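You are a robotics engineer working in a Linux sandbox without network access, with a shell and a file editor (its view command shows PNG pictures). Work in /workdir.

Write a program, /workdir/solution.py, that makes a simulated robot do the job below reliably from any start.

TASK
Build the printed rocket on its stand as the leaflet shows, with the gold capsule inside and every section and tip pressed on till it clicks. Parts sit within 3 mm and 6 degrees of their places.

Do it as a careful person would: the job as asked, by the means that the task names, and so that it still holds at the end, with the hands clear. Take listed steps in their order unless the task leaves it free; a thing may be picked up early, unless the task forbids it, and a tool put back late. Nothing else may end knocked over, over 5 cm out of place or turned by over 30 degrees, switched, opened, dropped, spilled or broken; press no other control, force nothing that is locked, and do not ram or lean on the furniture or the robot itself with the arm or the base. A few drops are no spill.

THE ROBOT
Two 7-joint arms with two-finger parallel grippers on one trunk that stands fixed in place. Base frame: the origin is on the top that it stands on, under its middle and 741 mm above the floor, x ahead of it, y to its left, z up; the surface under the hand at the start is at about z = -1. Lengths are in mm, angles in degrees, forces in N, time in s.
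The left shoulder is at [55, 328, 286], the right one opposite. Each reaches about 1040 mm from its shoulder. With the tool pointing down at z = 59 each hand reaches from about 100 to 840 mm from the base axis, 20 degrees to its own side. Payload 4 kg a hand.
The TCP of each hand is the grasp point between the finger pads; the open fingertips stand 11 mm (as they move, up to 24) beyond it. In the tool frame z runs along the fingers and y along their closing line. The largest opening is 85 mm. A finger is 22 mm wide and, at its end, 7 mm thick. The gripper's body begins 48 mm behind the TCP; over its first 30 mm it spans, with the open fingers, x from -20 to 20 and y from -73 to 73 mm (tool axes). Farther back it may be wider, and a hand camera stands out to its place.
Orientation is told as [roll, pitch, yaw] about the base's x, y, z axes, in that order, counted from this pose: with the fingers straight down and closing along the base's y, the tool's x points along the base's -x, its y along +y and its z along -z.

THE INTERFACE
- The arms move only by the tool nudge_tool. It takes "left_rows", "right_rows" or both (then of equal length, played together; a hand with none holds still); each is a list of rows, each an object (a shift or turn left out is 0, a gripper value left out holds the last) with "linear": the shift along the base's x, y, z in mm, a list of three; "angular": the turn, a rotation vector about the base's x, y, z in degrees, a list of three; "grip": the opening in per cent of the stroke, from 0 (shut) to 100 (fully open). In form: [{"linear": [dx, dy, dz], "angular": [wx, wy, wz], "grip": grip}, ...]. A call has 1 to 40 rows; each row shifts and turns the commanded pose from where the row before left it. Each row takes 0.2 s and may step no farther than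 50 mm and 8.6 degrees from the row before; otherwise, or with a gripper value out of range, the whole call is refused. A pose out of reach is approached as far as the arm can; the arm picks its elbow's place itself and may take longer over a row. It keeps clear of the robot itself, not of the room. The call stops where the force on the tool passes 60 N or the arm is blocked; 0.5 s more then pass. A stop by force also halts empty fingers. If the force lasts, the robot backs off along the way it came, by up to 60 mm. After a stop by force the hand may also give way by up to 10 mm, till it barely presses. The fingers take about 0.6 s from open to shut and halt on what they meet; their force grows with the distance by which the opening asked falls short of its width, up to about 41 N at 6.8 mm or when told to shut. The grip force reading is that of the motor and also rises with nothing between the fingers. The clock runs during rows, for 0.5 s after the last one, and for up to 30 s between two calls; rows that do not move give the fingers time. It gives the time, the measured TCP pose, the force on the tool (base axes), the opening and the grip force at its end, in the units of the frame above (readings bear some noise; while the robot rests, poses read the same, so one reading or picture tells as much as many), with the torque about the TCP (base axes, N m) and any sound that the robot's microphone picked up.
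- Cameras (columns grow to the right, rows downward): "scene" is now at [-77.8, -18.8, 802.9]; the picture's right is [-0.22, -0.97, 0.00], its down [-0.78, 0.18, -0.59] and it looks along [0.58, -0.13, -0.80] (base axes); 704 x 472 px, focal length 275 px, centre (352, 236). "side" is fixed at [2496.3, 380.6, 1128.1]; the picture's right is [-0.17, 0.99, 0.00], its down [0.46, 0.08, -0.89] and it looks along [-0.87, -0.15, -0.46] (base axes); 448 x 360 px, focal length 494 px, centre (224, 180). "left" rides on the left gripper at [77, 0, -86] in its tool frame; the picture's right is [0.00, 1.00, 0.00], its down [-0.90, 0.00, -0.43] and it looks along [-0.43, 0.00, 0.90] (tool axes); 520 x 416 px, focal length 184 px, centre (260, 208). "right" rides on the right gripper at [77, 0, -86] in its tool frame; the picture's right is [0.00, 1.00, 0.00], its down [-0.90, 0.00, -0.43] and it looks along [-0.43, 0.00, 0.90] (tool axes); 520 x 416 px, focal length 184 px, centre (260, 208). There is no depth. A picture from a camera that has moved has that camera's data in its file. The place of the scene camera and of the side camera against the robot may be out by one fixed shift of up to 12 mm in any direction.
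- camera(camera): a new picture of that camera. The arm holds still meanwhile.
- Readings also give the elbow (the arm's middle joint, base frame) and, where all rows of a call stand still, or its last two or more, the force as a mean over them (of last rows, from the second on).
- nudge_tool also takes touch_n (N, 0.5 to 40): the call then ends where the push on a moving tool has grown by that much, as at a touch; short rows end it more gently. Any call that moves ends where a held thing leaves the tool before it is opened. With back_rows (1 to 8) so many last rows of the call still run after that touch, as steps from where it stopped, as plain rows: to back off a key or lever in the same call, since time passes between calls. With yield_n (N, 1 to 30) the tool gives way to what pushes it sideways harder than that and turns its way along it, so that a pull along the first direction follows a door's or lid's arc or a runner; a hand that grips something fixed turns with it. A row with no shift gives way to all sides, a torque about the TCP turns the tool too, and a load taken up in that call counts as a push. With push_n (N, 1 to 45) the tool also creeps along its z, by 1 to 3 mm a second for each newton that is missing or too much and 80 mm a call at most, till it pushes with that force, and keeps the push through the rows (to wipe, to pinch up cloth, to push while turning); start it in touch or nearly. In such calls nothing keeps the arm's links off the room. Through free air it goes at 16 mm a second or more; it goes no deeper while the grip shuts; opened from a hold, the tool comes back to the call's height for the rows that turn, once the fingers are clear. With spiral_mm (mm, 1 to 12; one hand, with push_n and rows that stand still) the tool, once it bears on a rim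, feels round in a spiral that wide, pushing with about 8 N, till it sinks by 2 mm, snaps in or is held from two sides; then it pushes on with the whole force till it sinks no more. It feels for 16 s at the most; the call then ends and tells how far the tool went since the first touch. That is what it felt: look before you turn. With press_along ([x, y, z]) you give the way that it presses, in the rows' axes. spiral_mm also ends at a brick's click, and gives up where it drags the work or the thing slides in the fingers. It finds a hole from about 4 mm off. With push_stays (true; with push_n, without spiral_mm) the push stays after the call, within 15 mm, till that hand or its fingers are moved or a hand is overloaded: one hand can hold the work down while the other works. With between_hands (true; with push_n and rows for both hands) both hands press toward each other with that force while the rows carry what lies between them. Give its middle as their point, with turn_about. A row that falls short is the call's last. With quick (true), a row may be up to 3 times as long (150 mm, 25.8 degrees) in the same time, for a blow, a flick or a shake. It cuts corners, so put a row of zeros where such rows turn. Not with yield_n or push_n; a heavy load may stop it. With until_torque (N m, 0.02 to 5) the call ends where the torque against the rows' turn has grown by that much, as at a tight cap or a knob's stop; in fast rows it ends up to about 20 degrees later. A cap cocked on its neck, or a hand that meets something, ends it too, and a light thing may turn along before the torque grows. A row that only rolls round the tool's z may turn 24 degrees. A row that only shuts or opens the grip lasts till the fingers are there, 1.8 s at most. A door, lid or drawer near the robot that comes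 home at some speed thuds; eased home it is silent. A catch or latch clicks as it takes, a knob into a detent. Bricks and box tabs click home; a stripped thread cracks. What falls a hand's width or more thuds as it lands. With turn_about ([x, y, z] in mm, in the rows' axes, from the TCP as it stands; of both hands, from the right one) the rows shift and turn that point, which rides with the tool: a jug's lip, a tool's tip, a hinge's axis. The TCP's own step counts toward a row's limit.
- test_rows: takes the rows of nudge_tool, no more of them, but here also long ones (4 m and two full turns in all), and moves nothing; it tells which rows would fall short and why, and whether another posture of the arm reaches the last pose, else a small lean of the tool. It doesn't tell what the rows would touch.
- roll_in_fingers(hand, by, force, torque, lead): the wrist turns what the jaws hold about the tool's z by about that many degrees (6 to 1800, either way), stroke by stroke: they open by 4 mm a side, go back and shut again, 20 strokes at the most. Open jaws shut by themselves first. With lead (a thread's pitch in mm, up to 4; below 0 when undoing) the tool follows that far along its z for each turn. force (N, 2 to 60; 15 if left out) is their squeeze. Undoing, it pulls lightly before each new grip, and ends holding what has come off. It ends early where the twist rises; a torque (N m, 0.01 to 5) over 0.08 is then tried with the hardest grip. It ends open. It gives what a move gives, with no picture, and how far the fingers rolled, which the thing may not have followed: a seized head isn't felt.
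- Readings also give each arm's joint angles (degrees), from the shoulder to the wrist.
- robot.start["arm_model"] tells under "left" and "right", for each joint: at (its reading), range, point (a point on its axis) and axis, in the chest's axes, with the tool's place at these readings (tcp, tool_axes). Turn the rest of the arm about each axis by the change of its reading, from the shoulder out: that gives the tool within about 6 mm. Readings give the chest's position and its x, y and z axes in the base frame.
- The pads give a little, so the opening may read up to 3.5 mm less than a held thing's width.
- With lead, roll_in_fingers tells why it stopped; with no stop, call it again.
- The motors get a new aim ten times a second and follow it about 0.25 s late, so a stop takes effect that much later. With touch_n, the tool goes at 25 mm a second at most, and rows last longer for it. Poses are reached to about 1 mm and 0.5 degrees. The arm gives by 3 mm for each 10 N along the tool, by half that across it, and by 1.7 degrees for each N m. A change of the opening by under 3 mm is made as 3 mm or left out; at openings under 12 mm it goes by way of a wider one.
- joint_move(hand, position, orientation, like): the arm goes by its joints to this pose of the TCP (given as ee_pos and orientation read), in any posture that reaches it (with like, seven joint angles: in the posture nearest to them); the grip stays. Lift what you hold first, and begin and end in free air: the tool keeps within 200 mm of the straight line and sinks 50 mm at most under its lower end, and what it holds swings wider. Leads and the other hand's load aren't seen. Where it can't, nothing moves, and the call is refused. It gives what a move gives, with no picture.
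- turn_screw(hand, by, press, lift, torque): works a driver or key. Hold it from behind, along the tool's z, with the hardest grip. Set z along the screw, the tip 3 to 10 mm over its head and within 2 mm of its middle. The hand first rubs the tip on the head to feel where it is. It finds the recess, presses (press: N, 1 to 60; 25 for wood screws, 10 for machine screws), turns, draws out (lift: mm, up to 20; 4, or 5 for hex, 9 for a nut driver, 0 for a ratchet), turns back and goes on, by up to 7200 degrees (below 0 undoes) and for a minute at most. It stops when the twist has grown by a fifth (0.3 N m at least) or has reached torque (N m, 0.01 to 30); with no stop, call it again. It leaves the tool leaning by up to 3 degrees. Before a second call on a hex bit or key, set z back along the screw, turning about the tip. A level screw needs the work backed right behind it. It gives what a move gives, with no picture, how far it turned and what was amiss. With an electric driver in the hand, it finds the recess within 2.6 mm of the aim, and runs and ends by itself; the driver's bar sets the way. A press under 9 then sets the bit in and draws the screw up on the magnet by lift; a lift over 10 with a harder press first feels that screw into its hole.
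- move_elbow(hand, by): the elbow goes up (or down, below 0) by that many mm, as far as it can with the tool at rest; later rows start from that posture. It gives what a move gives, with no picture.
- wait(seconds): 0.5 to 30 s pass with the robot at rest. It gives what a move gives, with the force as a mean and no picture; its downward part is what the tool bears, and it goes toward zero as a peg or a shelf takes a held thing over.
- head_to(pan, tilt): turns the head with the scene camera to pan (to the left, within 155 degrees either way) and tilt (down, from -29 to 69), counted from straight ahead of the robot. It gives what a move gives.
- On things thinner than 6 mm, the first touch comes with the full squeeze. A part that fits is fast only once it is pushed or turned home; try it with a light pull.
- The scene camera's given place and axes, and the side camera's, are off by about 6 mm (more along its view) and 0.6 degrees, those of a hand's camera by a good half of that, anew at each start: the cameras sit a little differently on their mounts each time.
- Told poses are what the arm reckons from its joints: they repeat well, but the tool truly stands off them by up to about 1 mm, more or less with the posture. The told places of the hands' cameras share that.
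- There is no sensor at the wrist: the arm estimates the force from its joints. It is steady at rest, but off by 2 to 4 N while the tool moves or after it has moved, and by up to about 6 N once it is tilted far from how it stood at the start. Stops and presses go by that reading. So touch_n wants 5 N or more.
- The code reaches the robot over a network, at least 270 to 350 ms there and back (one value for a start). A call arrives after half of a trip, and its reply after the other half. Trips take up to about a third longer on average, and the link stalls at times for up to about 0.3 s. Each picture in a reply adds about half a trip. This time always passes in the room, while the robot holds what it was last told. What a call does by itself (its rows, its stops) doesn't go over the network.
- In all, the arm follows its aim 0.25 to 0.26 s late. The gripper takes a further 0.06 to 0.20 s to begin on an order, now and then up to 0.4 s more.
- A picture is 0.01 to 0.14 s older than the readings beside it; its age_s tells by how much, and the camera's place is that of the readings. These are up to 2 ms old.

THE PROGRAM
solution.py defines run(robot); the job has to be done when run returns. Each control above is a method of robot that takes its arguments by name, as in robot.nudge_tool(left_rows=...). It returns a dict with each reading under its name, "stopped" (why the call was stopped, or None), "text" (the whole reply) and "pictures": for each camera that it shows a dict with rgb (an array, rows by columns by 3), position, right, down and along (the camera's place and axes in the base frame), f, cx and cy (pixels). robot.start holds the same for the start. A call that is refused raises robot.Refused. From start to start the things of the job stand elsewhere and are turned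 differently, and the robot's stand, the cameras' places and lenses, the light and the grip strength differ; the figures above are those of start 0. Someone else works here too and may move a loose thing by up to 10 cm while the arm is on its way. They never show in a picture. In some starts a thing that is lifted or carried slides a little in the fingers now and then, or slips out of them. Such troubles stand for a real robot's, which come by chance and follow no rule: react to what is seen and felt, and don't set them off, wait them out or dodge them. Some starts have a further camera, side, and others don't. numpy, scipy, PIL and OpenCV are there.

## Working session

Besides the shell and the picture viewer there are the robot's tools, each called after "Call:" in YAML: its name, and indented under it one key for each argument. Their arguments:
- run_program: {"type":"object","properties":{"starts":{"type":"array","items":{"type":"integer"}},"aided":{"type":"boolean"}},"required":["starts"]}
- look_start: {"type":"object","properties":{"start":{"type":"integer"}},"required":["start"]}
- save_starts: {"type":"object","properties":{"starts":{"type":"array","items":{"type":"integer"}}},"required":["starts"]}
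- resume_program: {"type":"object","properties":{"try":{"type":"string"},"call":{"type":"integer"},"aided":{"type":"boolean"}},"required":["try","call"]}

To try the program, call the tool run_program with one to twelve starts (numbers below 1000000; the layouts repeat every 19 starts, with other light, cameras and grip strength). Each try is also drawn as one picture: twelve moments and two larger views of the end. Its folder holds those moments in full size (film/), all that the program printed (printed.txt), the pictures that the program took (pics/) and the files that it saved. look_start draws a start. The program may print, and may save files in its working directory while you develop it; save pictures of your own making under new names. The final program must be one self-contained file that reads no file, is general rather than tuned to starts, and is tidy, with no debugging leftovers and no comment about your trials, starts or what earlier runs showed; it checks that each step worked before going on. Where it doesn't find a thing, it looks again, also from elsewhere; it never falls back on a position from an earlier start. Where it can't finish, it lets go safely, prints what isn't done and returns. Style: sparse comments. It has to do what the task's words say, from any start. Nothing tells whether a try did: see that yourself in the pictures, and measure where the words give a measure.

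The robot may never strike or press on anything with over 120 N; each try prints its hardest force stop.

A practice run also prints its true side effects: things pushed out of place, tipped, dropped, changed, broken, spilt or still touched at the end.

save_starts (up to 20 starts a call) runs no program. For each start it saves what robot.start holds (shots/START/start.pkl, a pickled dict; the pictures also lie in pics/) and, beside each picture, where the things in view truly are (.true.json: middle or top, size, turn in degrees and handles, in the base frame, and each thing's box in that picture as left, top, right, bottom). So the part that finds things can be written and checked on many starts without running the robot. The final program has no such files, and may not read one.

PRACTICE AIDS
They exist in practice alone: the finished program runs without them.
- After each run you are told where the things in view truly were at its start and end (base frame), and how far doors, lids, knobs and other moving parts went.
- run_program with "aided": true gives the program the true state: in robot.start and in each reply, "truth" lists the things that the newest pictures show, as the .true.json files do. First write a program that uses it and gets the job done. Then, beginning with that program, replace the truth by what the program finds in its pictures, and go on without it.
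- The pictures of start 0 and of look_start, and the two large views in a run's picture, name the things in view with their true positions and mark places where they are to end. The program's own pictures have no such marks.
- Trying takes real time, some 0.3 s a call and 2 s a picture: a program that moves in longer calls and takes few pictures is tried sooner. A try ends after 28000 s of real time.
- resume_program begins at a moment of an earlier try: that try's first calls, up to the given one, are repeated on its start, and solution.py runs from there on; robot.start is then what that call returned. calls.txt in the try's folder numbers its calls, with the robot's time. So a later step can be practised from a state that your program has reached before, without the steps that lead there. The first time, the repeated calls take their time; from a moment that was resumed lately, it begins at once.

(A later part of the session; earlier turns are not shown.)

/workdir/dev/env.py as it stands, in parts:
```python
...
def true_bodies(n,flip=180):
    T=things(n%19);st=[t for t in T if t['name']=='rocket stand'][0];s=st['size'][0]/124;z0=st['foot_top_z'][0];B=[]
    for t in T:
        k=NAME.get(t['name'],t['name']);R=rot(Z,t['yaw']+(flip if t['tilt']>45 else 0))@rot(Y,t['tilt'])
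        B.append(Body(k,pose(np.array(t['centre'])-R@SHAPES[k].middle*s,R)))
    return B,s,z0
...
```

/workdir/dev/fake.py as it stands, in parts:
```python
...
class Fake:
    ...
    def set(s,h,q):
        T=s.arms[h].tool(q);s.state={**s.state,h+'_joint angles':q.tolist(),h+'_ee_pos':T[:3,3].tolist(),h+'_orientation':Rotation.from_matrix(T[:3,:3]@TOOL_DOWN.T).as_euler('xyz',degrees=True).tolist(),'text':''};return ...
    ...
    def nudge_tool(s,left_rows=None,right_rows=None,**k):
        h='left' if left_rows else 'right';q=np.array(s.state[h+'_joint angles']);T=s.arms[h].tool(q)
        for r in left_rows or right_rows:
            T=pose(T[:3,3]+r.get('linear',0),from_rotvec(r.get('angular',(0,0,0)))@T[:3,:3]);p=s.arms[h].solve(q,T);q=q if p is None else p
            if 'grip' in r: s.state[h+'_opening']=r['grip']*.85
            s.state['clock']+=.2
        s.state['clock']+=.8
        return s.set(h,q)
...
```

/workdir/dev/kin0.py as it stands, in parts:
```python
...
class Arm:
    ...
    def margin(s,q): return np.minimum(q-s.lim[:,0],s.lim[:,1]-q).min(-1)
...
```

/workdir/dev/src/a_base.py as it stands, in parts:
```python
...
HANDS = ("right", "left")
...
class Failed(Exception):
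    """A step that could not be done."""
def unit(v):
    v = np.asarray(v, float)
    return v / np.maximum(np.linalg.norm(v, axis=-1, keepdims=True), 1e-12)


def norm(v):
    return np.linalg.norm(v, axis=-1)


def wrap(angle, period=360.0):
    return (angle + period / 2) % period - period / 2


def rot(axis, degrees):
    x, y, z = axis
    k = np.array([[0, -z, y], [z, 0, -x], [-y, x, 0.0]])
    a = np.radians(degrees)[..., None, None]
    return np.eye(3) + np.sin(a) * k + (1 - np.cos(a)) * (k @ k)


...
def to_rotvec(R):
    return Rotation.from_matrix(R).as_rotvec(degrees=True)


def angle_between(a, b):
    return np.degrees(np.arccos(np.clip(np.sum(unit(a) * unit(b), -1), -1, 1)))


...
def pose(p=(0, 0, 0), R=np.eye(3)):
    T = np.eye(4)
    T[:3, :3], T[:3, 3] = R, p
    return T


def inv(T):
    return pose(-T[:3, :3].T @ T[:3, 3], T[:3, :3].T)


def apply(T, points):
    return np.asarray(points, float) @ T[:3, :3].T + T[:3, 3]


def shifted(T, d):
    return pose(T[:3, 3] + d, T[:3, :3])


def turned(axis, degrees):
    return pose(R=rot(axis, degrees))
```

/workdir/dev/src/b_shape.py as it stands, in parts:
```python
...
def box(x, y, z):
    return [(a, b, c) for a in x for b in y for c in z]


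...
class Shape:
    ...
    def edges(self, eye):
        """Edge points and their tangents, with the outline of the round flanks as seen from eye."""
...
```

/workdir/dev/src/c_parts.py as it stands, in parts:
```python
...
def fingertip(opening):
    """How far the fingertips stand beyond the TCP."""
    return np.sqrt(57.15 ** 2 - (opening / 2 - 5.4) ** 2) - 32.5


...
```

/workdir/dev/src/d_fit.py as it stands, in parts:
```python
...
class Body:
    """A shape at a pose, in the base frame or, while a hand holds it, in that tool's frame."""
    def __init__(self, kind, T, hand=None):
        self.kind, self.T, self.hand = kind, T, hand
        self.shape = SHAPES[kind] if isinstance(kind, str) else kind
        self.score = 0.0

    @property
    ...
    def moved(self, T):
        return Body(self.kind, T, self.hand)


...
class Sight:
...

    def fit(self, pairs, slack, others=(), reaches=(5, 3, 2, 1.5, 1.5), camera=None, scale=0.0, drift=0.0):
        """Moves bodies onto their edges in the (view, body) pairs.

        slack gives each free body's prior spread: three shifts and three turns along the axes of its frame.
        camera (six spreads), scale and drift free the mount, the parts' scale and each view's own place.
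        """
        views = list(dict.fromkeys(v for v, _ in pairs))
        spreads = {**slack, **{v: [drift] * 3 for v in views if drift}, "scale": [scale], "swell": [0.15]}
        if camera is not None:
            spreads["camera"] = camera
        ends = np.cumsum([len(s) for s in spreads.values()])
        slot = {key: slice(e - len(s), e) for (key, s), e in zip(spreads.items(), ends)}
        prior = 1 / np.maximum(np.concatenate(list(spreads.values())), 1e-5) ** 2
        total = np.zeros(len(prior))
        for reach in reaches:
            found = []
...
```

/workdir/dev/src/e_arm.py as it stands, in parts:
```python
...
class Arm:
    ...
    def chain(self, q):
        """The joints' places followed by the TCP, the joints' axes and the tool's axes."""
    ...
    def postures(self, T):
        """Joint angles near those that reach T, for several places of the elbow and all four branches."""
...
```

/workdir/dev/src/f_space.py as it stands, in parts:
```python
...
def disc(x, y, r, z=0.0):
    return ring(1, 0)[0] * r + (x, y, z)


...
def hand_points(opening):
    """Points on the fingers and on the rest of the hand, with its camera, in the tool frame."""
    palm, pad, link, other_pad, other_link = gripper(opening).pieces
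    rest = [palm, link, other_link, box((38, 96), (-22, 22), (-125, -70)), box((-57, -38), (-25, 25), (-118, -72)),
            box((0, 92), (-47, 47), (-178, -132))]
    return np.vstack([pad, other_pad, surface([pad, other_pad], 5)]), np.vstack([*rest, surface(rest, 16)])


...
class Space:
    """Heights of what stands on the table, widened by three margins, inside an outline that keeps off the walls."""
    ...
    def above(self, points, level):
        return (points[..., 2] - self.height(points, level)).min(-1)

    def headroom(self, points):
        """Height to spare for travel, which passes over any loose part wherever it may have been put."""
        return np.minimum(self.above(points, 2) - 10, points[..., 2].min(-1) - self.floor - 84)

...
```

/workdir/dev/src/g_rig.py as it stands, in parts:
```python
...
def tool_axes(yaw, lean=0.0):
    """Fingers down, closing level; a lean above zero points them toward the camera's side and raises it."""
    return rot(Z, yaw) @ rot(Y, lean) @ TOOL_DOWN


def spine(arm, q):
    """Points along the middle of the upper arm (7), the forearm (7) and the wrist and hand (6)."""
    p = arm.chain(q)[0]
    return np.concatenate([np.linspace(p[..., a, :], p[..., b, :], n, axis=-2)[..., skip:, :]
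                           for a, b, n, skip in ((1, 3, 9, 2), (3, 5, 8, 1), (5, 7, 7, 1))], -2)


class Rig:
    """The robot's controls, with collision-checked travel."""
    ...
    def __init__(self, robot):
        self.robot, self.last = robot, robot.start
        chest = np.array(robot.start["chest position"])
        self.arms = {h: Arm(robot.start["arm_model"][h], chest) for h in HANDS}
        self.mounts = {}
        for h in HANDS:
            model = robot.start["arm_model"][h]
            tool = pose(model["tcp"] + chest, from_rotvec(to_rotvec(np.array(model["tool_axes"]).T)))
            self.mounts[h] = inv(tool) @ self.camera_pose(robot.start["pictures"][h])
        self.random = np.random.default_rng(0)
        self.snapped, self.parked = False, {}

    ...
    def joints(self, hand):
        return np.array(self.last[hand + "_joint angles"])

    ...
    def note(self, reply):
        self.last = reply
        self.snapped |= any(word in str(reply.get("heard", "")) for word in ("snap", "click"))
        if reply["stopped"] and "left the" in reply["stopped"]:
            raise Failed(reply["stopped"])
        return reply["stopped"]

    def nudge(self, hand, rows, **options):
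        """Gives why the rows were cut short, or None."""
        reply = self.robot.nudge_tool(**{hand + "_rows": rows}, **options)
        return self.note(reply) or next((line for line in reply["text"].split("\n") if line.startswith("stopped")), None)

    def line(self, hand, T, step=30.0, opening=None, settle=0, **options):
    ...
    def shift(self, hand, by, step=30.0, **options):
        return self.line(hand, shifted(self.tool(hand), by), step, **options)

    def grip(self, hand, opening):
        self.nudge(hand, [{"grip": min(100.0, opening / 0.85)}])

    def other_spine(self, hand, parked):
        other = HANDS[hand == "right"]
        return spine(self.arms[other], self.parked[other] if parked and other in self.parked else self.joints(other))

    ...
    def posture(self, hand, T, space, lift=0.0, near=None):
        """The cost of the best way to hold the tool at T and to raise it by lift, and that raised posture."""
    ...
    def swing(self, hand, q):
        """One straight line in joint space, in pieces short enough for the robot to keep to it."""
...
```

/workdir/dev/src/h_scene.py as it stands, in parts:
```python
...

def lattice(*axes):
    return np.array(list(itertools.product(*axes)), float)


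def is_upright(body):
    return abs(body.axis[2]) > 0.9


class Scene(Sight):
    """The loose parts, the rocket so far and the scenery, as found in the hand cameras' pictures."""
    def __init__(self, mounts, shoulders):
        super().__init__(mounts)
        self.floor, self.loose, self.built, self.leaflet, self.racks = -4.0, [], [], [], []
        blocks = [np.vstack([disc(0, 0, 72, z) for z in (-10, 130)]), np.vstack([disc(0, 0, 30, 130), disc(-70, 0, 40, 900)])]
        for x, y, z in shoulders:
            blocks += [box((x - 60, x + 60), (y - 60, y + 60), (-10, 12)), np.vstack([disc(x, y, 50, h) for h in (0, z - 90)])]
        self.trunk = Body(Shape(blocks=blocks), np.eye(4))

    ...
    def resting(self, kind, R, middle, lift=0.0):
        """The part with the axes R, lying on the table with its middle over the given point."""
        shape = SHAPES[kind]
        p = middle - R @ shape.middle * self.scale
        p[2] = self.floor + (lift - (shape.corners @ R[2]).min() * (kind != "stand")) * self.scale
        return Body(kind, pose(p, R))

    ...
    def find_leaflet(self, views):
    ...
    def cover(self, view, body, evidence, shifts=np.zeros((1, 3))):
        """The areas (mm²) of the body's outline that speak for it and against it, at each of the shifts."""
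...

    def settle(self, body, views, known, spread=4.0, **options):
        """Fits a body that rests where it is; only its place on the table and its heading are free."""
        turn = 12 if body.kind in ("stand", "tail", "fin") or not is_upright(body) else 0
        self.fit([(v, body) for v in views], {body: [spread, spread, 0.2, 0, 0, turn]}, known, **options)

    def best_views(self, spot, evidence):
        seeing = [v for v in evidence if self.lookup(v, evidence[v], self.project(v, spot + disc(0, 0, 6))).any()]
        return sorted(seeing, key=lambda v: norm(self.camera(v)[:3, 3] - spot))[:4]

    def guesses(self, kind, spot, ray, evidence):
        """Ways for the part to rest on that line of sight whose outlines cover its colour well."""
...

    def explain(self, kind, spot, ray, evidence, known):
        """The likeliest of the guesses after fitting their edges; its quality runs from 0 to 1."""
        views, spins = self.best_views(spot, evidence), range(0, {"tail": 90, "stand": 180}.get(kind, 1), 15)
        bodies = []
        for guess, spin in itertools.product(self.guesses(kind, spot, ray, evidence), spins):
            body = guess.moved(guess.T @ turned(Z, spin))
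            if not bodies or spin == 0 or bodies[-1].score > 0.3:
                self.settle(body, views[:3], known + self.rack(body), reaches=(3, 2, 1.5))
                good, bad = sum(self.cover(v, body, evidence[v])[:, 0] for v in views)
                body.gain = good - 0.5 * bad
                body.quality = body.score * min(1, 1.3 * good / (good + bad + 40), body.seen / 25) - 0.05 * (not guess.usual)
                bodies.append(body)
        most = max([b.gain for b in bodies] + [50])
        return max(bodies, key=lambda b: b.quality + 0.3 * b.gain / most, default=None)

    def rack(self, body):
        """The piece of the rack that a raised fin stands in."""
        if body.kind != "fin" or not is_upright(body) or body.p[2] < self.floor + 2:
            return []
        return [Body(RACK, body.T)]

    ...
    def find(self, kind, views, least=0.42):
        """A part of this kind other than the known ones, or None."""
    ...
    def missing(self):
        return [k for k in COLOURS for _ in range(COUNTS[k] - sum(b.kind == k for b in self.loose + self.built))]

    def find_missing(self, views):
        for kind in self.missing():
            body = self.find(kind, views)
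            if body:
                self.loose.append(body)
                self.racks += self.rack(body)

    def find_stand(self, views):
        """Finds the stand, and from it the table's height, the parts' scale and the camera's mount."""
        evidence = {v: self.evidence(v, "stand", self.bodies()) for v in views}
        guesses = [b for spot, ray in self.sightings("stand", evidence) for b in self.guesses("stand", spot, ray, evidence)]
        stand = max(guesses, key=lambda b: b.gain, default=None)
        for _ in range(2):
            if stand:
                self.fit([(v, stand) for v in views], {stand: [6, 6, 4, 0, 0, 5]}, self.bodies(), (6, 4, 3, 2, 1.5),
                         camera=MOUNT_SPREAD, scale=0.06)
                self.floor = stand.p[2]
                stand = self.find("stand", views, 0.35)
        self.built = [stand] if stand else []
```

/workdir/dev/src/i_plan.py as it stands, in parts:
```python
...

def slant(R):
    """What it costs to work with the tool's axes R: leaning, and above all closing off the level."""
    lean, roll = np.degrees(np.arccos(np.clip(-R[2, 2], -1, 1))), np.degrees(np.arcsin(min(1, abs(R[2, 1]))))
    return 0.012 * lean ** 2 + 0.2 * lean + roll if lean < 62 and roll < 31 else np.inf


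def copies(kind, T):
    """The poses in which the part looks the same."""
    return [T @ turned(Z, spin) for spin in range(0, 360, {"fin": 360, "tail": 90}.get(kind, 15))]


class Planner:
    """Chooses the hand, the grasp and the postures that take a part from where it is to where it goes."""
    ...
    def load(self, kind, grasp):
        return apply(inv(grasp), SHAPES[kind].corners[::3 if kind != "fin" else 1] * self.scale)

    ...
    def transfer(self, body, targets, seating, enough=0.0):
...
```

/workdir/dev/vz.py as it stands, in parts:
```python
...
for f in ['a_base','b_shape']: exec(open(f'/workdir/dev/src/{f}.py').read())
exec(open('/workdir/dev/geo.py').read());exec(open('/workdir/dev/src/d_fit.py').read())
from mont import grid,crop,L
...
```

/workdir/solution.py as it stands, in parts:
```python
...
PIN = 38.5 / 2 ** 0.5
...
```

```bash
cd /workdir/dev; python3 - <<'E'
p='src/g_rig.py';s=open(p).read()
s=s.replace('''    def other_spine(''','''    def give(self, hand):
        """The matrix that takes a force on the tool to the distance by which the arm yields."""
        points, axes, R = self.arms[hand].chain(self.joints(hand))
        levers = np.cross(axes, points[7] - points[:7])
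        return R @ np.diag([0.15, 0.15, 0.3]) @ R.T + 5e-7 * levers.T @ levers

    def lower(self, hand, depth, step=1.5, touch=6):
        """Goes down till it touches, by depth at the most; tells whether it touched."""
        goal = self.tool(hand)[2, 3] - depth
        for _ in range(3):
            left = self.tool(hand)[2, 3] - goal
            if left > 0.8 and self.shift(hand, -min(left, 40 * step) * Z, step, touch_n=touch):
                return True
        return False

    def push(self, hand, force, **options):
        way = unit(self.give(hand) @ -Z)
        self.nudge(hand, [{}] * 6, push_n=force, press_along=(-Z if options else way).tolist(), **options)

    def unload(self, hand):
        for _ in range(3):
            force = self.force(hand)
            if force[2] > 5:
                self.shift(hand, 0.95 * self.give(hand) @ force, 6, settle=2)

    def other_spine(''')
s+='''
    def duck(self, hand):
        """Draws a high elbow straight in toward the middle, from under whatever juts out of a wall."""
        arm, q, highest = self.arms[hand], self.joints(hand), Space.CEILING - 55
        T, elbow = arm.tool(q), arm.chain(q)[0][3]
        if elbow[2] > highest + 3:
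            options = np.vstack([arm.postures(shifted(T, d)) for d in lattice(range(-40, 81, 20), range(-60, 61, 20), [0])])
            e = arm.chain(options)[0][:, 3]
            bad = (e[:, 2] > highest) | (abs(e[:, 1]) > abs(elbow[1])) | (options[:, 1] * q[1] < 0) | (arm.margin(options) < 5)
            cost = abs(e[:, 0] - elbow[0]) + 0.5 * abs(options - q).max(1) + 1e3 * bad
            if cost.min() < 100:
                self.swing(hand, options[cost.argmin()])
'''
open(p,'w').write(s)
p='src/h_scene.py';s=open(p).read()
s=s.replace('''def lattice(*axes):
    return np.array(list(itertools.product(*axes)), float)


''','')
s=s.replace("self.floor, self.loose, self.built, self.leaflet, self.racks = -4.0, [], [], [], []","self.floor, self.loose, self.held, self.built, self.leaflet, self.racks = -4.0, [], [], [], [], []")
s=s.replace("for b in self.loose + self.built))]","for b in self.loose + self.held + self.built))]")
a=s.index('    def settle(');b=s.index('    def best_views')
s=s[:a]+'''    def settle(self, body, evidence, known, reaches=(3, 2, 1.5)):
        """A copy of a resting body with its place and heading fitted to the views, and its quality from 0 to 1."""
        body, views = body.moved(body.T), self.best_views(self.middle(body), evidence)
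        turn = 12 if body.kind in ("stand", "tail", "fin") or not is_upright(body) else 0
        self.fit([(v, body) for v in views[:3]], {body: [4, 4, 0.2, 0, 0, turn]}, known + self.rack(body), reaches)
        good, bad = sum((self.cover(v, body, evidence[v])[:, 0] for v in views), np.zeros(2))
        body.gain, body.quality = good - 0.5 * bad, body.score * min(1, 1.3 * good / (good + bad + 40), body.seen / 25)
        return body

'''+s[b:]
a=s.index('    def explain(');b=s.index('    def rack(')
s=s[:a]+'''    def explain(self, kind, spot, ray, evidence, known):
        """The likeliest of the guesses after fitting their edges."""
        bodies = []
        for guess in self.guesses(kind, spot, ray, evidence):
            for spin in range(0, {"tail": 90, "stand": 180}.get(kind, 1), 15):
                if spin == 0 or bodies[-1].score > 0.3:
                    bodies.append(self.settle(guess.moved(guess.T @ turned(Z, spin)), evidence, known))
                    bodies[-1].quality -= 0.05 * (not guess.usual)
        most = max([b.gain for b in bodies] + [50])
        return max(bodies, key=lambda b: b.quality + 0.3 * b.gain / most, default=None)

'''+s[b:]
s=s.replace('''    def find_missing(self, views):
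        for kind in self.missing():
            body = self.find(kind, views)
''','''    def find_missing(self, views, least=0.42):
        for kind in self.missing():
            body = self.find(kind, views, least)
''')
s=s.replace('''    def find_stand(''','''    def refresh(self, view):
        """Forgets the loose parts that are no longer where they were, and takes in those that the view shows."""
        for body in list(self.loose):
            known = [b for b in self.bodies() if b is not body]
            evidence = self.evidence(view, body.kind, known)
            good, bad = self.cover(view, body, evidence)[:, 0]
            if bad > max(2.5 * good, 0.3 * body.shape.radius ** 2) and self.settle(body, {view: evidence}, known).score < 0.45:
                self.loose.remove(body)
        self.find_missing([view], 0.55)

    def confirm(self, body, view, thorough):
        """Fits a loose part anew from close by; tells whether it lies about as was thought."""
        self.loose.remove(body)
        known, middle = self.bodies(), self.middle(body)
        evidence = {view: self.evidence(view, body.kind, known)}
        same = found = self.settle(body, evidence, known, (7, 4, 2, 1.5, 1.5))
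        if same.quality < (0.7 if thorough else 0.5):
            found = self.find(body.kind, [view], max(0.42, same.quality + 0.06)) or same
        if found.quality < 0.35:
            return False
        turn = norm(to_rotvec(found.T[:3, :3] @ body.T[:3, :3].T))
        body.T, body.quality = found.T, found.quality
        self.loose.append(body)
        self.racks += self.rack(body)
        return found is same and norm(self.middle(body) - middle) < 6 and turn < 12

    def find_stand(''')
open(p,'w').write(s)
p='src/a_base.py';s=open(p).read()
s=s.replace('''def wrap(''','''def lattice(*axes):
    return np.array(list(itertools.product(*axes)), float)


def wrap(''')
open(p,'w').write(s)
p='src/d_fit.py';s=open(p).read()
s=s.replace("        self.score = 0.0\n","        self.score = self.seen = self.gain = self.quality = 0.0\n")
open(p,'w').write(s)
E
cat > src/j_job.py <<'E'


# ---------------------------------------------------------------- the job

ORDER = ["tail", *["fin"] * 4, "collar", "booster", "booster", "tip", "tip", "tank", "band", "cabin", "capsule", "nose"]
Joint = collections.namedtuple("Joint", "base seats depth clicks")
JOINTS = {
    "tail": Joint("stand", [pose((0, 0, 22))], 14, False),
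    "fin": Joint("tail", [turned(Z, a) @ pose((13.5, 0, 6)) for a in (0, 90, 180, 270)], 44, False),
    "collar": Joint("tail", [pose((0, 0, 50))], 8, True),
    "booster": Joint("stand", [pose((k, k, 22)) for k in (PIN, -PIN)], 16, False),
    "tip": Joint("booster", [pose((0, 0, 62))], 6.5, True),
    "tank": Joint("collar", [pose((0, 0, 13))], 8, True),
    "band": Joint("tank", [pose((0, 0, 36))], 8, True),
    "cabin": Joint("band", [pose((0, 0, 13))], 8, True),
    "capsule": Joint("cabin", [pose((0, 0, 14))], 20, False),
    "nose": Joint("cabin", [pose((0, 0, 26))], 8, True),
}
SURVEY = [(480, -230), (200, -200), (220, 80), (520, 80), (800, 120), (820, -170)]


class Job:
    def __init__(self, robot):
        self.rig = Rig(robot)
        shoulders = [arm.shoulder for arm in self.rig.arms.values()]
        self.scene = Scene(self.rig.mounts, shoulders)
        starts = [p for h in HANDS for p in spine(self.rig.arms[h], self.rig.joints(h))]
        self.outline = np.vstack([*(disc(*p[:2], 60) for p in starts), disc(-100, 0, 60), disc(570, 150, 130),
                                  *(disc(x, p[1], 90) for p in shoulders for x in (p[0], 280)), disc(570, -290, 130)])
        self.hand, self.calibrated, self.lost_at = "right", set(), None

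    def space(self, without=None):
        scene = self.scene
        solids = scene.solids([b for b in scene.bodies() if b is not without])
        if not scene.built:
            solids.append(np.array(box((-300, 1300), (-800, 800), (LEAFLET.high[2] + 10,))))
        return Space(scene.floor, solids, self.outline)

    def planner(self, without=None):
        handicaps = {h: 8 * (h != self.hand) + 8 * (h == "left") + 8 * (h not in self.calibrated) for h in HANDS}
        return Planner(self.rig, self.space(without), self.scene.scale, handicaps)

    def look(self):
        view = self.rig.look(self.hand)
        view.held = list(self.scene.held)
        return view

    def travel(self, q, space):
        loads = [self.scene.points(b, b.shape.corners[::3]) for b in self.scene.held]
        self.rig.travel(self.hand, q, space, loads)

    def use(self, hand):
        if hand != self.hand:
            self.travel(self.rig.parked[self.hand], self.space())
            self.hand = hand
        if hand not in self.calibrated:
            self.calibrate([])

    # ------------------------------------------------------------ looking round

    def look_at(self, spot, distance, planner, wish=lambda R: 0):
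        options, mount = [], self.scene.mounts[self.hand][:3, 3]
        for yaw, lean in lattice(range(0, 360, 30), (0, 20, 40, -20)):
            R = tool_axes(yaw, lean)
            T = pose(spot - R @ (mount + distance * unit((-0.15, 0, 1))), R)
            rise = max(0, 22 - planner.space.headroom(apply(T, np.vstack(hand_points(85)))))
            options.append((wish(R) + 0.3 * abs(lean) + 0.1 * rise, shifted(T, rise * Z)))
        q = planner.best(self.hand, options, 85)[2]
        if q is None:
            return []
        self.travel(q, planner.space)
        return [self.look()]

    def survey(self):
        rig, scene, planner = self.rig, self.scene, self.planner()
        views = [rig.view("right", rig.last["pictures"]["right"])]
        for hand in HANDS:
            rise = 4 - planner.space.headroom(apply(rig.tool(hand), hand_points(85)[0]))
            if rise > 0:
                rig.shift(hand, rise * Z)
            rig.duck(hand)
        for hand in HANDS[::-1]:
            side = rig.arms[hand].shoulder[1]
            options = [(0.1 * x - 0.1 * abs(y), pose((x, y, 325), tool_axes(yaw)))
                       for x, y, yaw in lattice((240, 280), (side, 0.9 * side), range(0, 360, 45))]
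            rig.parked[hand] = planner.best(hand, options, 85)[2]
            if rig.parked[hand] is None:
                rig.parked[hand] = rig.joints(hand)
        rig.travel("left", rig.parked["left"], planner.space)
        for distance in (430, 470):
            for x, y in SURVEY:
                views += self.look_at(np.array([x, y, 0]), distance, planner)
            scene.find_leaflet(views)
            scene.find_stand(views)
            if scene.built:
                break
        else:
            raise Failed("the stand was not found")
        scene.find_leaflet(views)
        scene.find_missing(views)
        self.widen_outline(150)
        self.calibrate(views)
        if scene.missing():
            self.search(scene.missing()[0])

    def widen_outline(self, radius):
        """Takes in the room around the parts, and more on the side away from the wall that the leaflet backs on."""
        scene = self.scene
        points = np.vstack([disc(*b.p[:2], radius) for b in scene.loose + scene.built])
        for leaflet in scene.leaflet:
            wall = np.round(unit(leaflet.T[:3, 0] ** 3))
            points -= np.maximum(0, (points - leaflet.p) @ wall - 190)[:, None] * wall
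            points = np.vstack([points, points - 220 * wall, self.outline[self.outline @ wall < -350] - 10 * wall])
        self.outline = np.vstack([self.outline, points])
        self.outline = self.outline[ConvexHull(self.outline[:, :2]).vertices]

    def calibrate(self, views):
        """Finds the true mount of the hand's camera from close views of the stand."""
        scene, planner, first = self.scene, self.planner(), not self.calibrated
        stand = scene.built[0] if first else scene.built[0].moved(scene.built[0].T)
        others, near = [b for b in scene.bodies() if b.kind != "stand"], []
        self.rig.grip(self.hand, 85)
        for leaning in (0, 1, 1):
            def wish(R):
                novelty = min([norm(to_rotvec(R @ v.tool[:3, :3].T)) for v in near] + [150])
                tilt = min([angle_between(R[:, 2], v.tool[:3, 2]) for v in near] + [45])
                return 0.3 * (150 - novelty) + leaning * 1.2 * (45 - tilt)
            near += self.look_at(stand.p + 20 * Z, 200, planner, wish)
        for reaches in ((12, 8, 6, 4, 3), (3, 2, 1.5, 1.5)):
            scene.fit([(v, stand) for v in views + near], {stand: [2, 2, 2, 0, 0, 2]}, others, reaches,
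                      camera=MOUNT_SPREAD, scale=0.02 * first, drift=0.3)
        if stand.score < 0.35:
            raise Failed(f"the {self.hand} camera could not be calibrated")
        if first:
            for body in scene.loose + scene.racks:
                body.T = shifted(body.T, (stand.p[2] - scene.floor) * Z)
            scene.floor = stand.p[2]
        self.calibrated.add(self.hand)

    def search(self, kind):
        """Looks for a lost part, first where it was last known and then all over the table."""
        scene, views = self.scene, []
        first = [] if self.lost_at is None else [self.lost_at[:2]] * 2
        for hand, distance in ((self.hand, 330), (HANDS[self.hand == "right"], 330), (self.hand, 240)):
            self.use(hand)
            self.rig.grip(hand, 85)
            planner, here = self.planner(), self.rig.tool(hand)[:2, 3]
            for x, y in first + sorted(lattice((150, 400, 650, 880), (-300, -50, 200)), key=lambda p: norm(p - here)):
                last = self.rig.tool(hand)[:3, :3]
                again = len(views) == 1 and len(first)
                views += self.look_at(np.array([x, y, 0]), distance, planner,
                                      lambda R: 0.3 * again * max(0, 120 - norm(to_rotvec(R @ last.T))))
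                scene.find_missing(views[-4:], 0.5 if len(views) < 3 else 0.4)
                if kind not in scene.missing():
                    return self.widen_outline(130)
        if not any(b.kind == kind for b in scene.loose):
            raise Failed(f"the {kind} was not found")

    # ------------------------------------------------------------ picking and setting down

    def rise(self, space, least=0.0):
        """Straight up till the hand and its load are clear for travel."""
        rig, hand = self.rig, self.hand
        loads = [self.scene.points(b, b.shape.corners) for b in self.scene.held]
        height = 4 - space.headroom(apply(rig.tool(hand), np.vstack([*hand_points(round(rig.opening(hand))), *loads])))
        height = max(height, least)
        if height > 1:
            steps = np.diff(np.unique(np.minimum([0, 3, 8, 16, 28, *range(45, 500, 25)], height)))
            rig.nudge(hand, [{"linear": [0, 0, float(d)]} for d in steps])

    def pick(self, body, plan, space):
        """Takes up a loose part; gives False where it no longer lies as the plan had it."""
        rig, scene, hand = self.rig, self.scene, plan.hand
        self.use(hand)
        rig.grip(hand, plan.opening)
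        self.travel(plan.over_source, space)
        self.lost_at, on_body = body.p, inv(body.T) @ plan.source
        view = self.look()
        before = {b: b.T for b in scene.loose if b is not body}
        there = scene.confirm(body, view, True)
        scene.refresh(view)
        if not there or any(b not in before and b is not body for b in scene.loose):
            return False
        lowest = apply(plan.source, hand_points(round(plan.opening))[0])[:, 2].min()
        gap = scene.points(body, body.shape.corners)[:, 2].max() + 8 - lowest
        rig.line(hand, shifted(body.T @ on_body, gap * Z), 20)
        if not scene.confirm(body, self.look(), False):
            self.rise(space)
            return False
        grasp = body.T @ on_body
        if norm(grasp[:2, 3] - rig.tool(hand)[:2, 3]) > 1.5:
            rig.line(hand, shifted(grasp, gap * Z))
        if rig.line(hand, grasp, 5, touch_n=10) and rig.tool(hand)[2, 3] > grasp[2, 3] + 2.5:
            raise Failed(f"the fingers met something beside the {body.kind}")
        rig.grip(hand, 0)
        if abs(rig.opening(hand) + 0.7 - plan.width) > 3:
            raise Failed(f"the fingers did not close on the {body.kind} as planned")
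        scene.loose.remove(body)
        scene.held = [Body(body.kind, shifted(inv(plan.grasp), (inv(rig.tool(hand)) @ grasp)[:3, 3] * (1, 0, 1)), hand)]
        rig.holding = hand, rig.opening(hand)
        self.rise(space)
        return True

    def check_held(self, view):
        """Fits the held part; tells whether it has slid in the fingers."""
        scene, held = self.scene, self.scene.held[0]
        spin = 3 * abs(held.axis) * (held.kind == "tail")
        firm = held.moved(held.T)
        scene.fit([(view, firm)], {firm: [0.7, 0.3, 0.5, 0.3 + spin[0], 1, 0.3 + spin[2]]}, reaches=(4, 2, 1.5, 1.5))
        best = firm
        for dx, dz, turn in [(0, 0, 0), *(lattice((-5, 0, 5), (0, 6, 12), (-12, 0, 12)) if firm.score < 0.5 else [])]:
            pivot = pose((0, 0, fingertip(view.opening) - 8))
            slid = held.moved(shifted(pivot @ turned(Y, turn) @ inv(pivot) @ held.T, (dx, 0, dz)))
            scene.fit([(view, slid)], {slid: [5, 0.3, 5, 0.5 + spin[0], 10, 0.5 + spin[2]]}, reaches=(12, 8, 4, 2, 1.5))
            if slid.score > max(best.score, firm.score + 0.05):
                best = slid
        change = norm(best.p - held.p) + 0.5 * norm(to_rotvec(best.T[:3, :3] @ held.T[:3, :3].T))
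        held.T, held.score = best.T, best.score
        return change > 3

    def carry(self, targets, planner):
        """Takes the held part over one of the targets; gives the part's pose there."""
        held = self.scene.held[0]
        for _ in range(4):
            grasp = inv(held.T)
            options = [(slant((T @ grasp)[:3, :3], 75), T @ grasp) for target in targets for T in copies(held.kind, target)]
            _, tool, q = planner.best(self.hand, options, self.rig.opening(self.hand) + 8, planner.load(held.kind, grasp))
            if q is None:
                raise Failed(f"the {held.kind} cannot be put there as it is held")
            self.travel(q, planner.space)
            view = self.look()
            if not self.check_held(view):
                return tool @ inv(grasp), view
        raise Failed(f"the {held.kind} does not stay put in the fingers")

    def release(self, space):
        rig, scene = self.rig, self.scene
        rig.unload(self.hand)
        rig.holding, scene.held = None, []
        rig.grip(self.hand, max(14, rig.opening(self.hand) + 8))
        self.rise(space)

    def free_spots(self, planner, count):
        """Open places on the table among the parts, within easy reach."""
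        space, shoulder = planner.space, self.rig.arms["right"].shoulder
        spots = lattice(range(100, 700, 15), range(-450, 300, 15), [0])
        spots = spots[(spots[:, :2] @ self.table[:, :2].T + self.table[:, 2]).max(1) < -10]
        free = cv2.distanceTransform(np.uint8(space.maps[0] < space.floor + 1), cv2.DIST_L2, 3)
        room = free[tuple(np.int32(spots[:, :2] - space.CORNER).T)]
        cost, chosen = 0.1 * abs(norm(spots[:, :2] - shoulder[:2]) - 450) - np.minimum(room, 100), []
        for i in np.argsort(cost):
            if room[i] > 42 and len(chosen) < count and all(norm(spots[i] - c) > 80 for c in chosen):
                chosen.append(spots[i])
        return chosen

    def lying_at(self, kind, R, spot):
        yaws = range(0, 360, 30) if kind == "fin" or abs(R[2, 2]) < 0.9 else range(0, 90 if kind == "tail" else 1, 15)
        return [self.scene.resting(kind, rot(Z, yaw) @ R, spot) for yaw in yaws]

    def set_down(self, targets, planner):
        rig, scene, held = self.rig, self.scene, self.scene.held[0]
        T, view = self.carry(targets, planner)
        scene.refresh(view)
        if self.space().above(scene.points(Body(held.kind, T), held.shape.corners), 1) < -2:
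            raise Failed("the place to set it down is taken")
        rig.line(self.hand, shifted(T, 12 * Z) @ inv(held.T), 20)
        rig.lower(self.hand, 18)
        scene.loose.append(Body(held.kind, T))
        self.lost_at = T[:3, 3]
        self.release(self.space())

    def stage(self, body, seats, planner):
        """Moves a part that cannot be seated from where it lies to a place or a side from which it can."""
        kind, fallback = body.kind, None
        for spot, R in itertools.product(self.free_spots(planner, 3), sorted(RESTS[kind], key=lambda R: -R[2, 2])):
            poses = self.lying_at(kind, R, spot)
            plan = planner.transfer(body, [b.T for b in poses], False, 200) if R[2, 2] > -0.9 else None
            if plan:
                fallback = fallback or (plan, [b.T for b in poses])
                targets = [b.T for b in poses if planner.transfer(b, seats, True, 200)]
                plan = planner.transfer(body, targets, False)
                if plan:
                    break
        else:
            if not fallback:
                raise Failed(f"the {kind} is out of reach")
            plan, targets = fallback
        if self.pick(body, plan, planner.space):
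            self.set_down(targets, planner)

    # ------------------------------------------------------------ assembling

    def seat_pose(self, base, seat):
        return base.T @ pose(seat[:3, 3] * self.scene.scale, seat[:3, :3])

    def open_seats(self, kind):
        built, joint = self.scene.built, JOINTS[kind]
        return [(base, seat) for base in built if base.kind == joint.base for seat in joint.seats
                if all(norm(b.p - self.seat_pose(base, seat)[:3, 3]) > 8 for b in built if b.kind == kind)]

    def sight_rocket(self, view, base):
        """Ties the view to the rocket as built so far."""
        scene = self.scene
        scene.fit([(view, b) for b in scene.built], {base: [0.3, 0.3, 0, 0, 0, 0.5]}, scene.bodies() + scene.held,
                  drift=(1, 1, 0.4))
        score = np.average([b.score for b in scene.built], weights=[b.seen for b in scene.built])
        if score < 0.3:
            raise Failed("the rocket is not where it was")
        return score

    def insert(self, seats, planner):
        """Lines the held part up over its seat and lowers it in; gives its base and its seat."""
        rig, scene, hand, held = self.rig, self.scene, self.hand, self.scene.held[0]
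        T, view = self.carry([self.seat_pose(*s) for s in seats], planner)
        base, seat = min(seats, key=lambda s: norm(self.seat_pose(*s)[:3, 3] - T[:3, 3]))
        on_base, depth = inv(base.T) @ T, JOINTS[held.kind].depth * scene.scale
        self.sight_rocket(view, base)

        def aim(height):
            return shifted(base.T @ on_base @ inv(held.T), height * Z - view.drift)

        over = max([depth] + [scene.points(b, b.shape.high)[2] - T[2, 3] for b in scene.built if b.kind == "capsule"]) + 4
        rig.line(hand, aim(over + 3), 15)
        for attempt in range(3):
            for _ in range(3):
                view = self.look()
                self.check_held(view)
                self.sight_rocket(view, base)
                miss = norm(aim(over)[:2, 3] - rig.tool(hand)[:2, 3])
                rig.line(hand, aim(over), 5, settle=1)
                if miss < 1.5:
                    break
            rig.snapped = False
            rig.lower(hand, over - depth + min(depth + 3, 9))
            if rig.tool(hand)[2, 3] > aim(depth - 3)[2, 3] and attempt:
                rig.push(hand, 10, spiral_mm=3)
            if rig.tool(hand)[2, 3] < aim(depth - 3)[2, 3]:
                break
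            rig.unload(hand)
            rig.line(hand, aim(over), 5)
        else:
            raise Failed(f"the {held.kind} does not go in")
        for touch in (8, 14):
            if rig.tool(hand)[2, 3] > aim(2)[2, 3] and held.kind != "capsule":
                rig.lower(hand, rig.tool(hand)[2, 3] - aim(-4)[2, 3], 2.5, touch)
        if held.kind != "capsule":
            rig.push(hand, 20 if JOINTS[held.kind].clicks else 12)
        return base, on_base

    def press(self, body):
        """Presses a seated part home from above."""
        rig, scene, planner = self.rig, self.scene, self.planner(body)
        opening = {"nose": 16, "tip": 8}.get(body.kind, 0)
        radii, heights = body.shape.lathes[0][1][::-1].T * scene.scale
        top = body.p + (np.interp(opening / 2, radii, heights) if opening else heights[0]) * Z
        axes = [tool_axes(yaw, lean) for yaw, lean in lattice(range(0, 360, 15), (0, 8, -8, 16, -16, 24, -24))]
        options = [(3 * slant(R), pose(top - R[:, 2] * fingertip(opening), R)) for R in axes]
        plans = {h: planner.best(h, options, opening) for h in HANDS}
        hand = min(HANDS, key=lambda h: plans[h][0] + planner.handicaps[h])
        _, tool, q = plans[hand]
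        if q is None:
            raise Failed(f"the {body.kind} cannot be reached from above")
        self.use(hand)
        space = self.space()
        rig.grip(hand, opening)
        self.travel(rig.posture(hand, tool, space, 35)[1], space)
        view = self.look()
        self.sight_rocket(view, body)
        rig.line(hand, shifted(tool, 6 * Z - view.drift), 10)
        rig.lower(hand, 14)
        for force in (20, 30, 38, 45):
            if not rig.snapped:
                rig.push(hand, force)
        rig.unload(hand)
        self.rise(space, 20)

    def verify(self, body, base):
        """Looks whether a part that was let go sits on its seat; if not, it counts as lost."""
        scene, view = self.scene, self.look()
        self.sight_rocket(view, base)
        fitted = body.moved(body.T)
        scene.fit([(view, fitted)], {fitted: [1, 1, 1, 0, 0, 2]}, [b for b in scene.bodies() if b is not body])
        if fitted.score < 0.35 or norm(fitted.p - body.p) > 3.5:
            scene.built.remove(body)
            self.lost_at = body.p
            raise Failed(f"the {body.kind} is not on its seat")
        body.T = shifted(fitted.T, (body.p[2] - fitted.p[2]) * Z)

    def add(self, kind):
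        """One attempt at the next part of that kind; tells whether it is on."""
        scene = self.scene
        if not any(b.kind == kind for b in scene.loose):
            self.search(kind)
        seats = self.open_seats(kind)
        targets = [self.seat_pose(*s) for s in seats]
        for body in [b for b in scene.loose if b.kind == kind]:
            planner = self.planner(body)
            plan = planner.transfer(body, targets, True)
            if plan:
                break
        else:
            self.stage(body, targets, planner)
            return False
        if not self.pick(body, plan, planner.space):
            return False
        base, on_base = self.insert(seats, planner)
        body = Body(kind, base.T @ on_base)
        scene.built.append(body)
        self.release(self.space())
        self.verify(body, base)
        if JOINTS[kind].clicks and not self.rig.snapped:
            self.press(body)
        return True

    def recover(self):
        """Sets down whatever the hand still holds, and raises the hand."""
        rig, scene = self.rig, self.scene
        if scene.held and not rig.holding:
            scene.held, self.lost_at = [], rig.tool(self.hand)[:3, 3]
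            rig.robot.wait(seconds=2)
        rig.unload(self.hand)
        if not scene.held:
            return self.release(self.space())
        planner, kind = self.planner(), scene.held[0].kind
        self.rise(planner.space)
        self.set_down([b.T for spot in self.free_spots(planner, 2) for R in RESTS[kind] for b in self.lying_at(kind, R, spot)],
                      planner)

    def build(self):
        self.survey()
        self.table = ConvexHull([b.p[:2] for b in self.scene.loose + self.scene.built] + [(60, 330), (60, -330)]).equations
        for kind in ORDER:
            for _ in range(8):
                try:
                    if self.add(kind):
                        break
                except Failed as failure:
                    print(f"{kind}: {failure}")
                    self.recover()
            else:
                raise Failed(f"the {kind} could not be put on")


def run(robot):
    job = Job(robot)
    job.build()
E
python3 - <<'E'
p='/workdir/dev/src/g_rig.py';s=open(p).read()
s=s.replace("self.snapped, self.parked = False, {}","self.snapped, self.parked, self.holding = False, {}, None")
s=s.replace('''        if reply["stopped"] and "left the" in reply["stopped"]:
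            raise Failed(reply["stopped"])
''','''        if self.holding and self.opening(self.holding[0]) < 0.5 * self.holding[1]:
            self.holding = None
            raise Failed("it slipped out of the fingers")
''')
open(p,'w').write(s)
p='/workdir/dev/src/d_fit.py';s=open(p).read()
s=s.replace("camera=None, scale=0.0, drift=0.0):","camera=None, scale=0.0, drift=0):").replace("{v: [drift] * 3 for v in views if drift}","{v: np.ones(3) * drift for v in views if drift}")
open(p,'w').write(s)
p='/workdir/dev/src/i_plan.py';s=open(p).read()
s=s.replace("def slant(R):","def slant(R, most=62):").replace("if lean < 62 and roll","if lean < most and roll")
open(p,'w').write(s)
E
cd /workdir/dev; cat > t3.py <<'E'
exec(open('env.py').read());exec(open('fake.py').read());exec(open('dbg.py').read())
import sys
LEAF={0:(478,178,92),1:(543,154,87),2:(622,152,91),3:(430,141,90),4:(530,275,88),5:(405,111,95),6:(576,166,100),7:(465,206,94),8:(523,198,103),9:(527,215,106),10:(426,113,87),11:(587,116,84),12:(507,144,95),13:(662,125,91),14:(540,88,90),15:(538,22,-5),16:(531,-125,7),17:(580,197,94),18:(491,119,90)}
def dry(n,seed=0,verbose=True):
    B,s,z0=true_bodies(n);R=Fake(n);R.state['stopped']=None;J=Job(R);S=J.scene;rng=np.random.default_rng(n+100*seed);t0=time.time()
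    def fl(v): S.leaflet=[Body(LEAFLET,pose((*LEAF[n][:2],z0),rot(Z,LEAF[n][2])))]
    def fs(v): S.scale,S.floor=s,z0;S.built=[b for b in B if b.kind=='stand'];S.built[0].T[2,3]=z0
    def fm(v,l=0):
        for b in B:
            if b.kind!='stand' and b.kind in S.missing():
                Rr=rot(Z,rng.uniform(0,360))@RESTS[b.kind][0] if b.kind in('tip','nose') else b.T[:3,:3]
                b=S.resting(b.kind,Rr,S.middle(b),RACK_HEIGHT*(b.kind=='fin'));S.loose.append(b);S.racks+=S.rack(b)
    S.find_leaflet,S.find_stand,S.find_missing=fl,fs,fm;S.refresh=lambda v:0;S.confirm=lambda *a:True
    def fit(pairs,*a,**k):
        for v,b in pairs: b.score=.8;b.seen=100
    S.fit=fit;out=[];pk=J.pick
    def pick(body,plan,space):
        out.append('%s%s%.0f/%.0f(%.0f)'%(body.kind[:3],'L' if plan.hand=='left' else ':',angle_between(plan.source[:3,2],-Z),angle_between(plan.target[:3,2],-Z),plan.cost));R.width=plan.width;return pk(body,plan,space)
    J.pick=pick;pr=J.press
    def press(b): R.width=0;pr(b);out.append('p%s%.0f'%(J.hand[0],angle_between(J.rig.tool(J.hand)[:3,2],-Z)))
    J.press=lambda b:press(b) if b.kind in('tip','nose') else 0
    try: J.build()
    except Failed as e: out.append('FAILED '+str(e))
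    print(n,' '.join(out),'clock %.0f cpu %.0f'%(R.state['clock'],time.time()-t0),flush=True);return J,R
if __name__=='__main__':
    for n in map(int,sys.argv[2:]): dry(n,int(sys.argv[1]))
E
sed -i "s/s.state\[h+'_opening'\]=r\['grip'\]\*.85/s.state[h+'_opening']=max(r['grip']*.85,getattr(s,'width',0))/" fake.py
OMP_NUM_THREADS=1 timeout 500 python3 t3.py 0 6 2>&1 | tail -20
```

```text
6 tai:0/0(8) fin:15/15(37) fin:15/15(39) fin:8/7(47) fin:15/15(39) col:0/0(15) boo:8/8(16) boo:23/23(39) tip:59/55(154) pr0 tip:4/4(13) tip:61/55(194) pr0 tan:0/0(14) ban:30/30(59) cab:0/0(10) cap:0/0(7) cap:0/0(6) cap:0/0(6) cap:0/0(6) cap:0/0(6) cap:0/0(6) cap:0/0(6) cap:0/0(6) FAILED the capsule could not be put on clock 656 cpu 80
```

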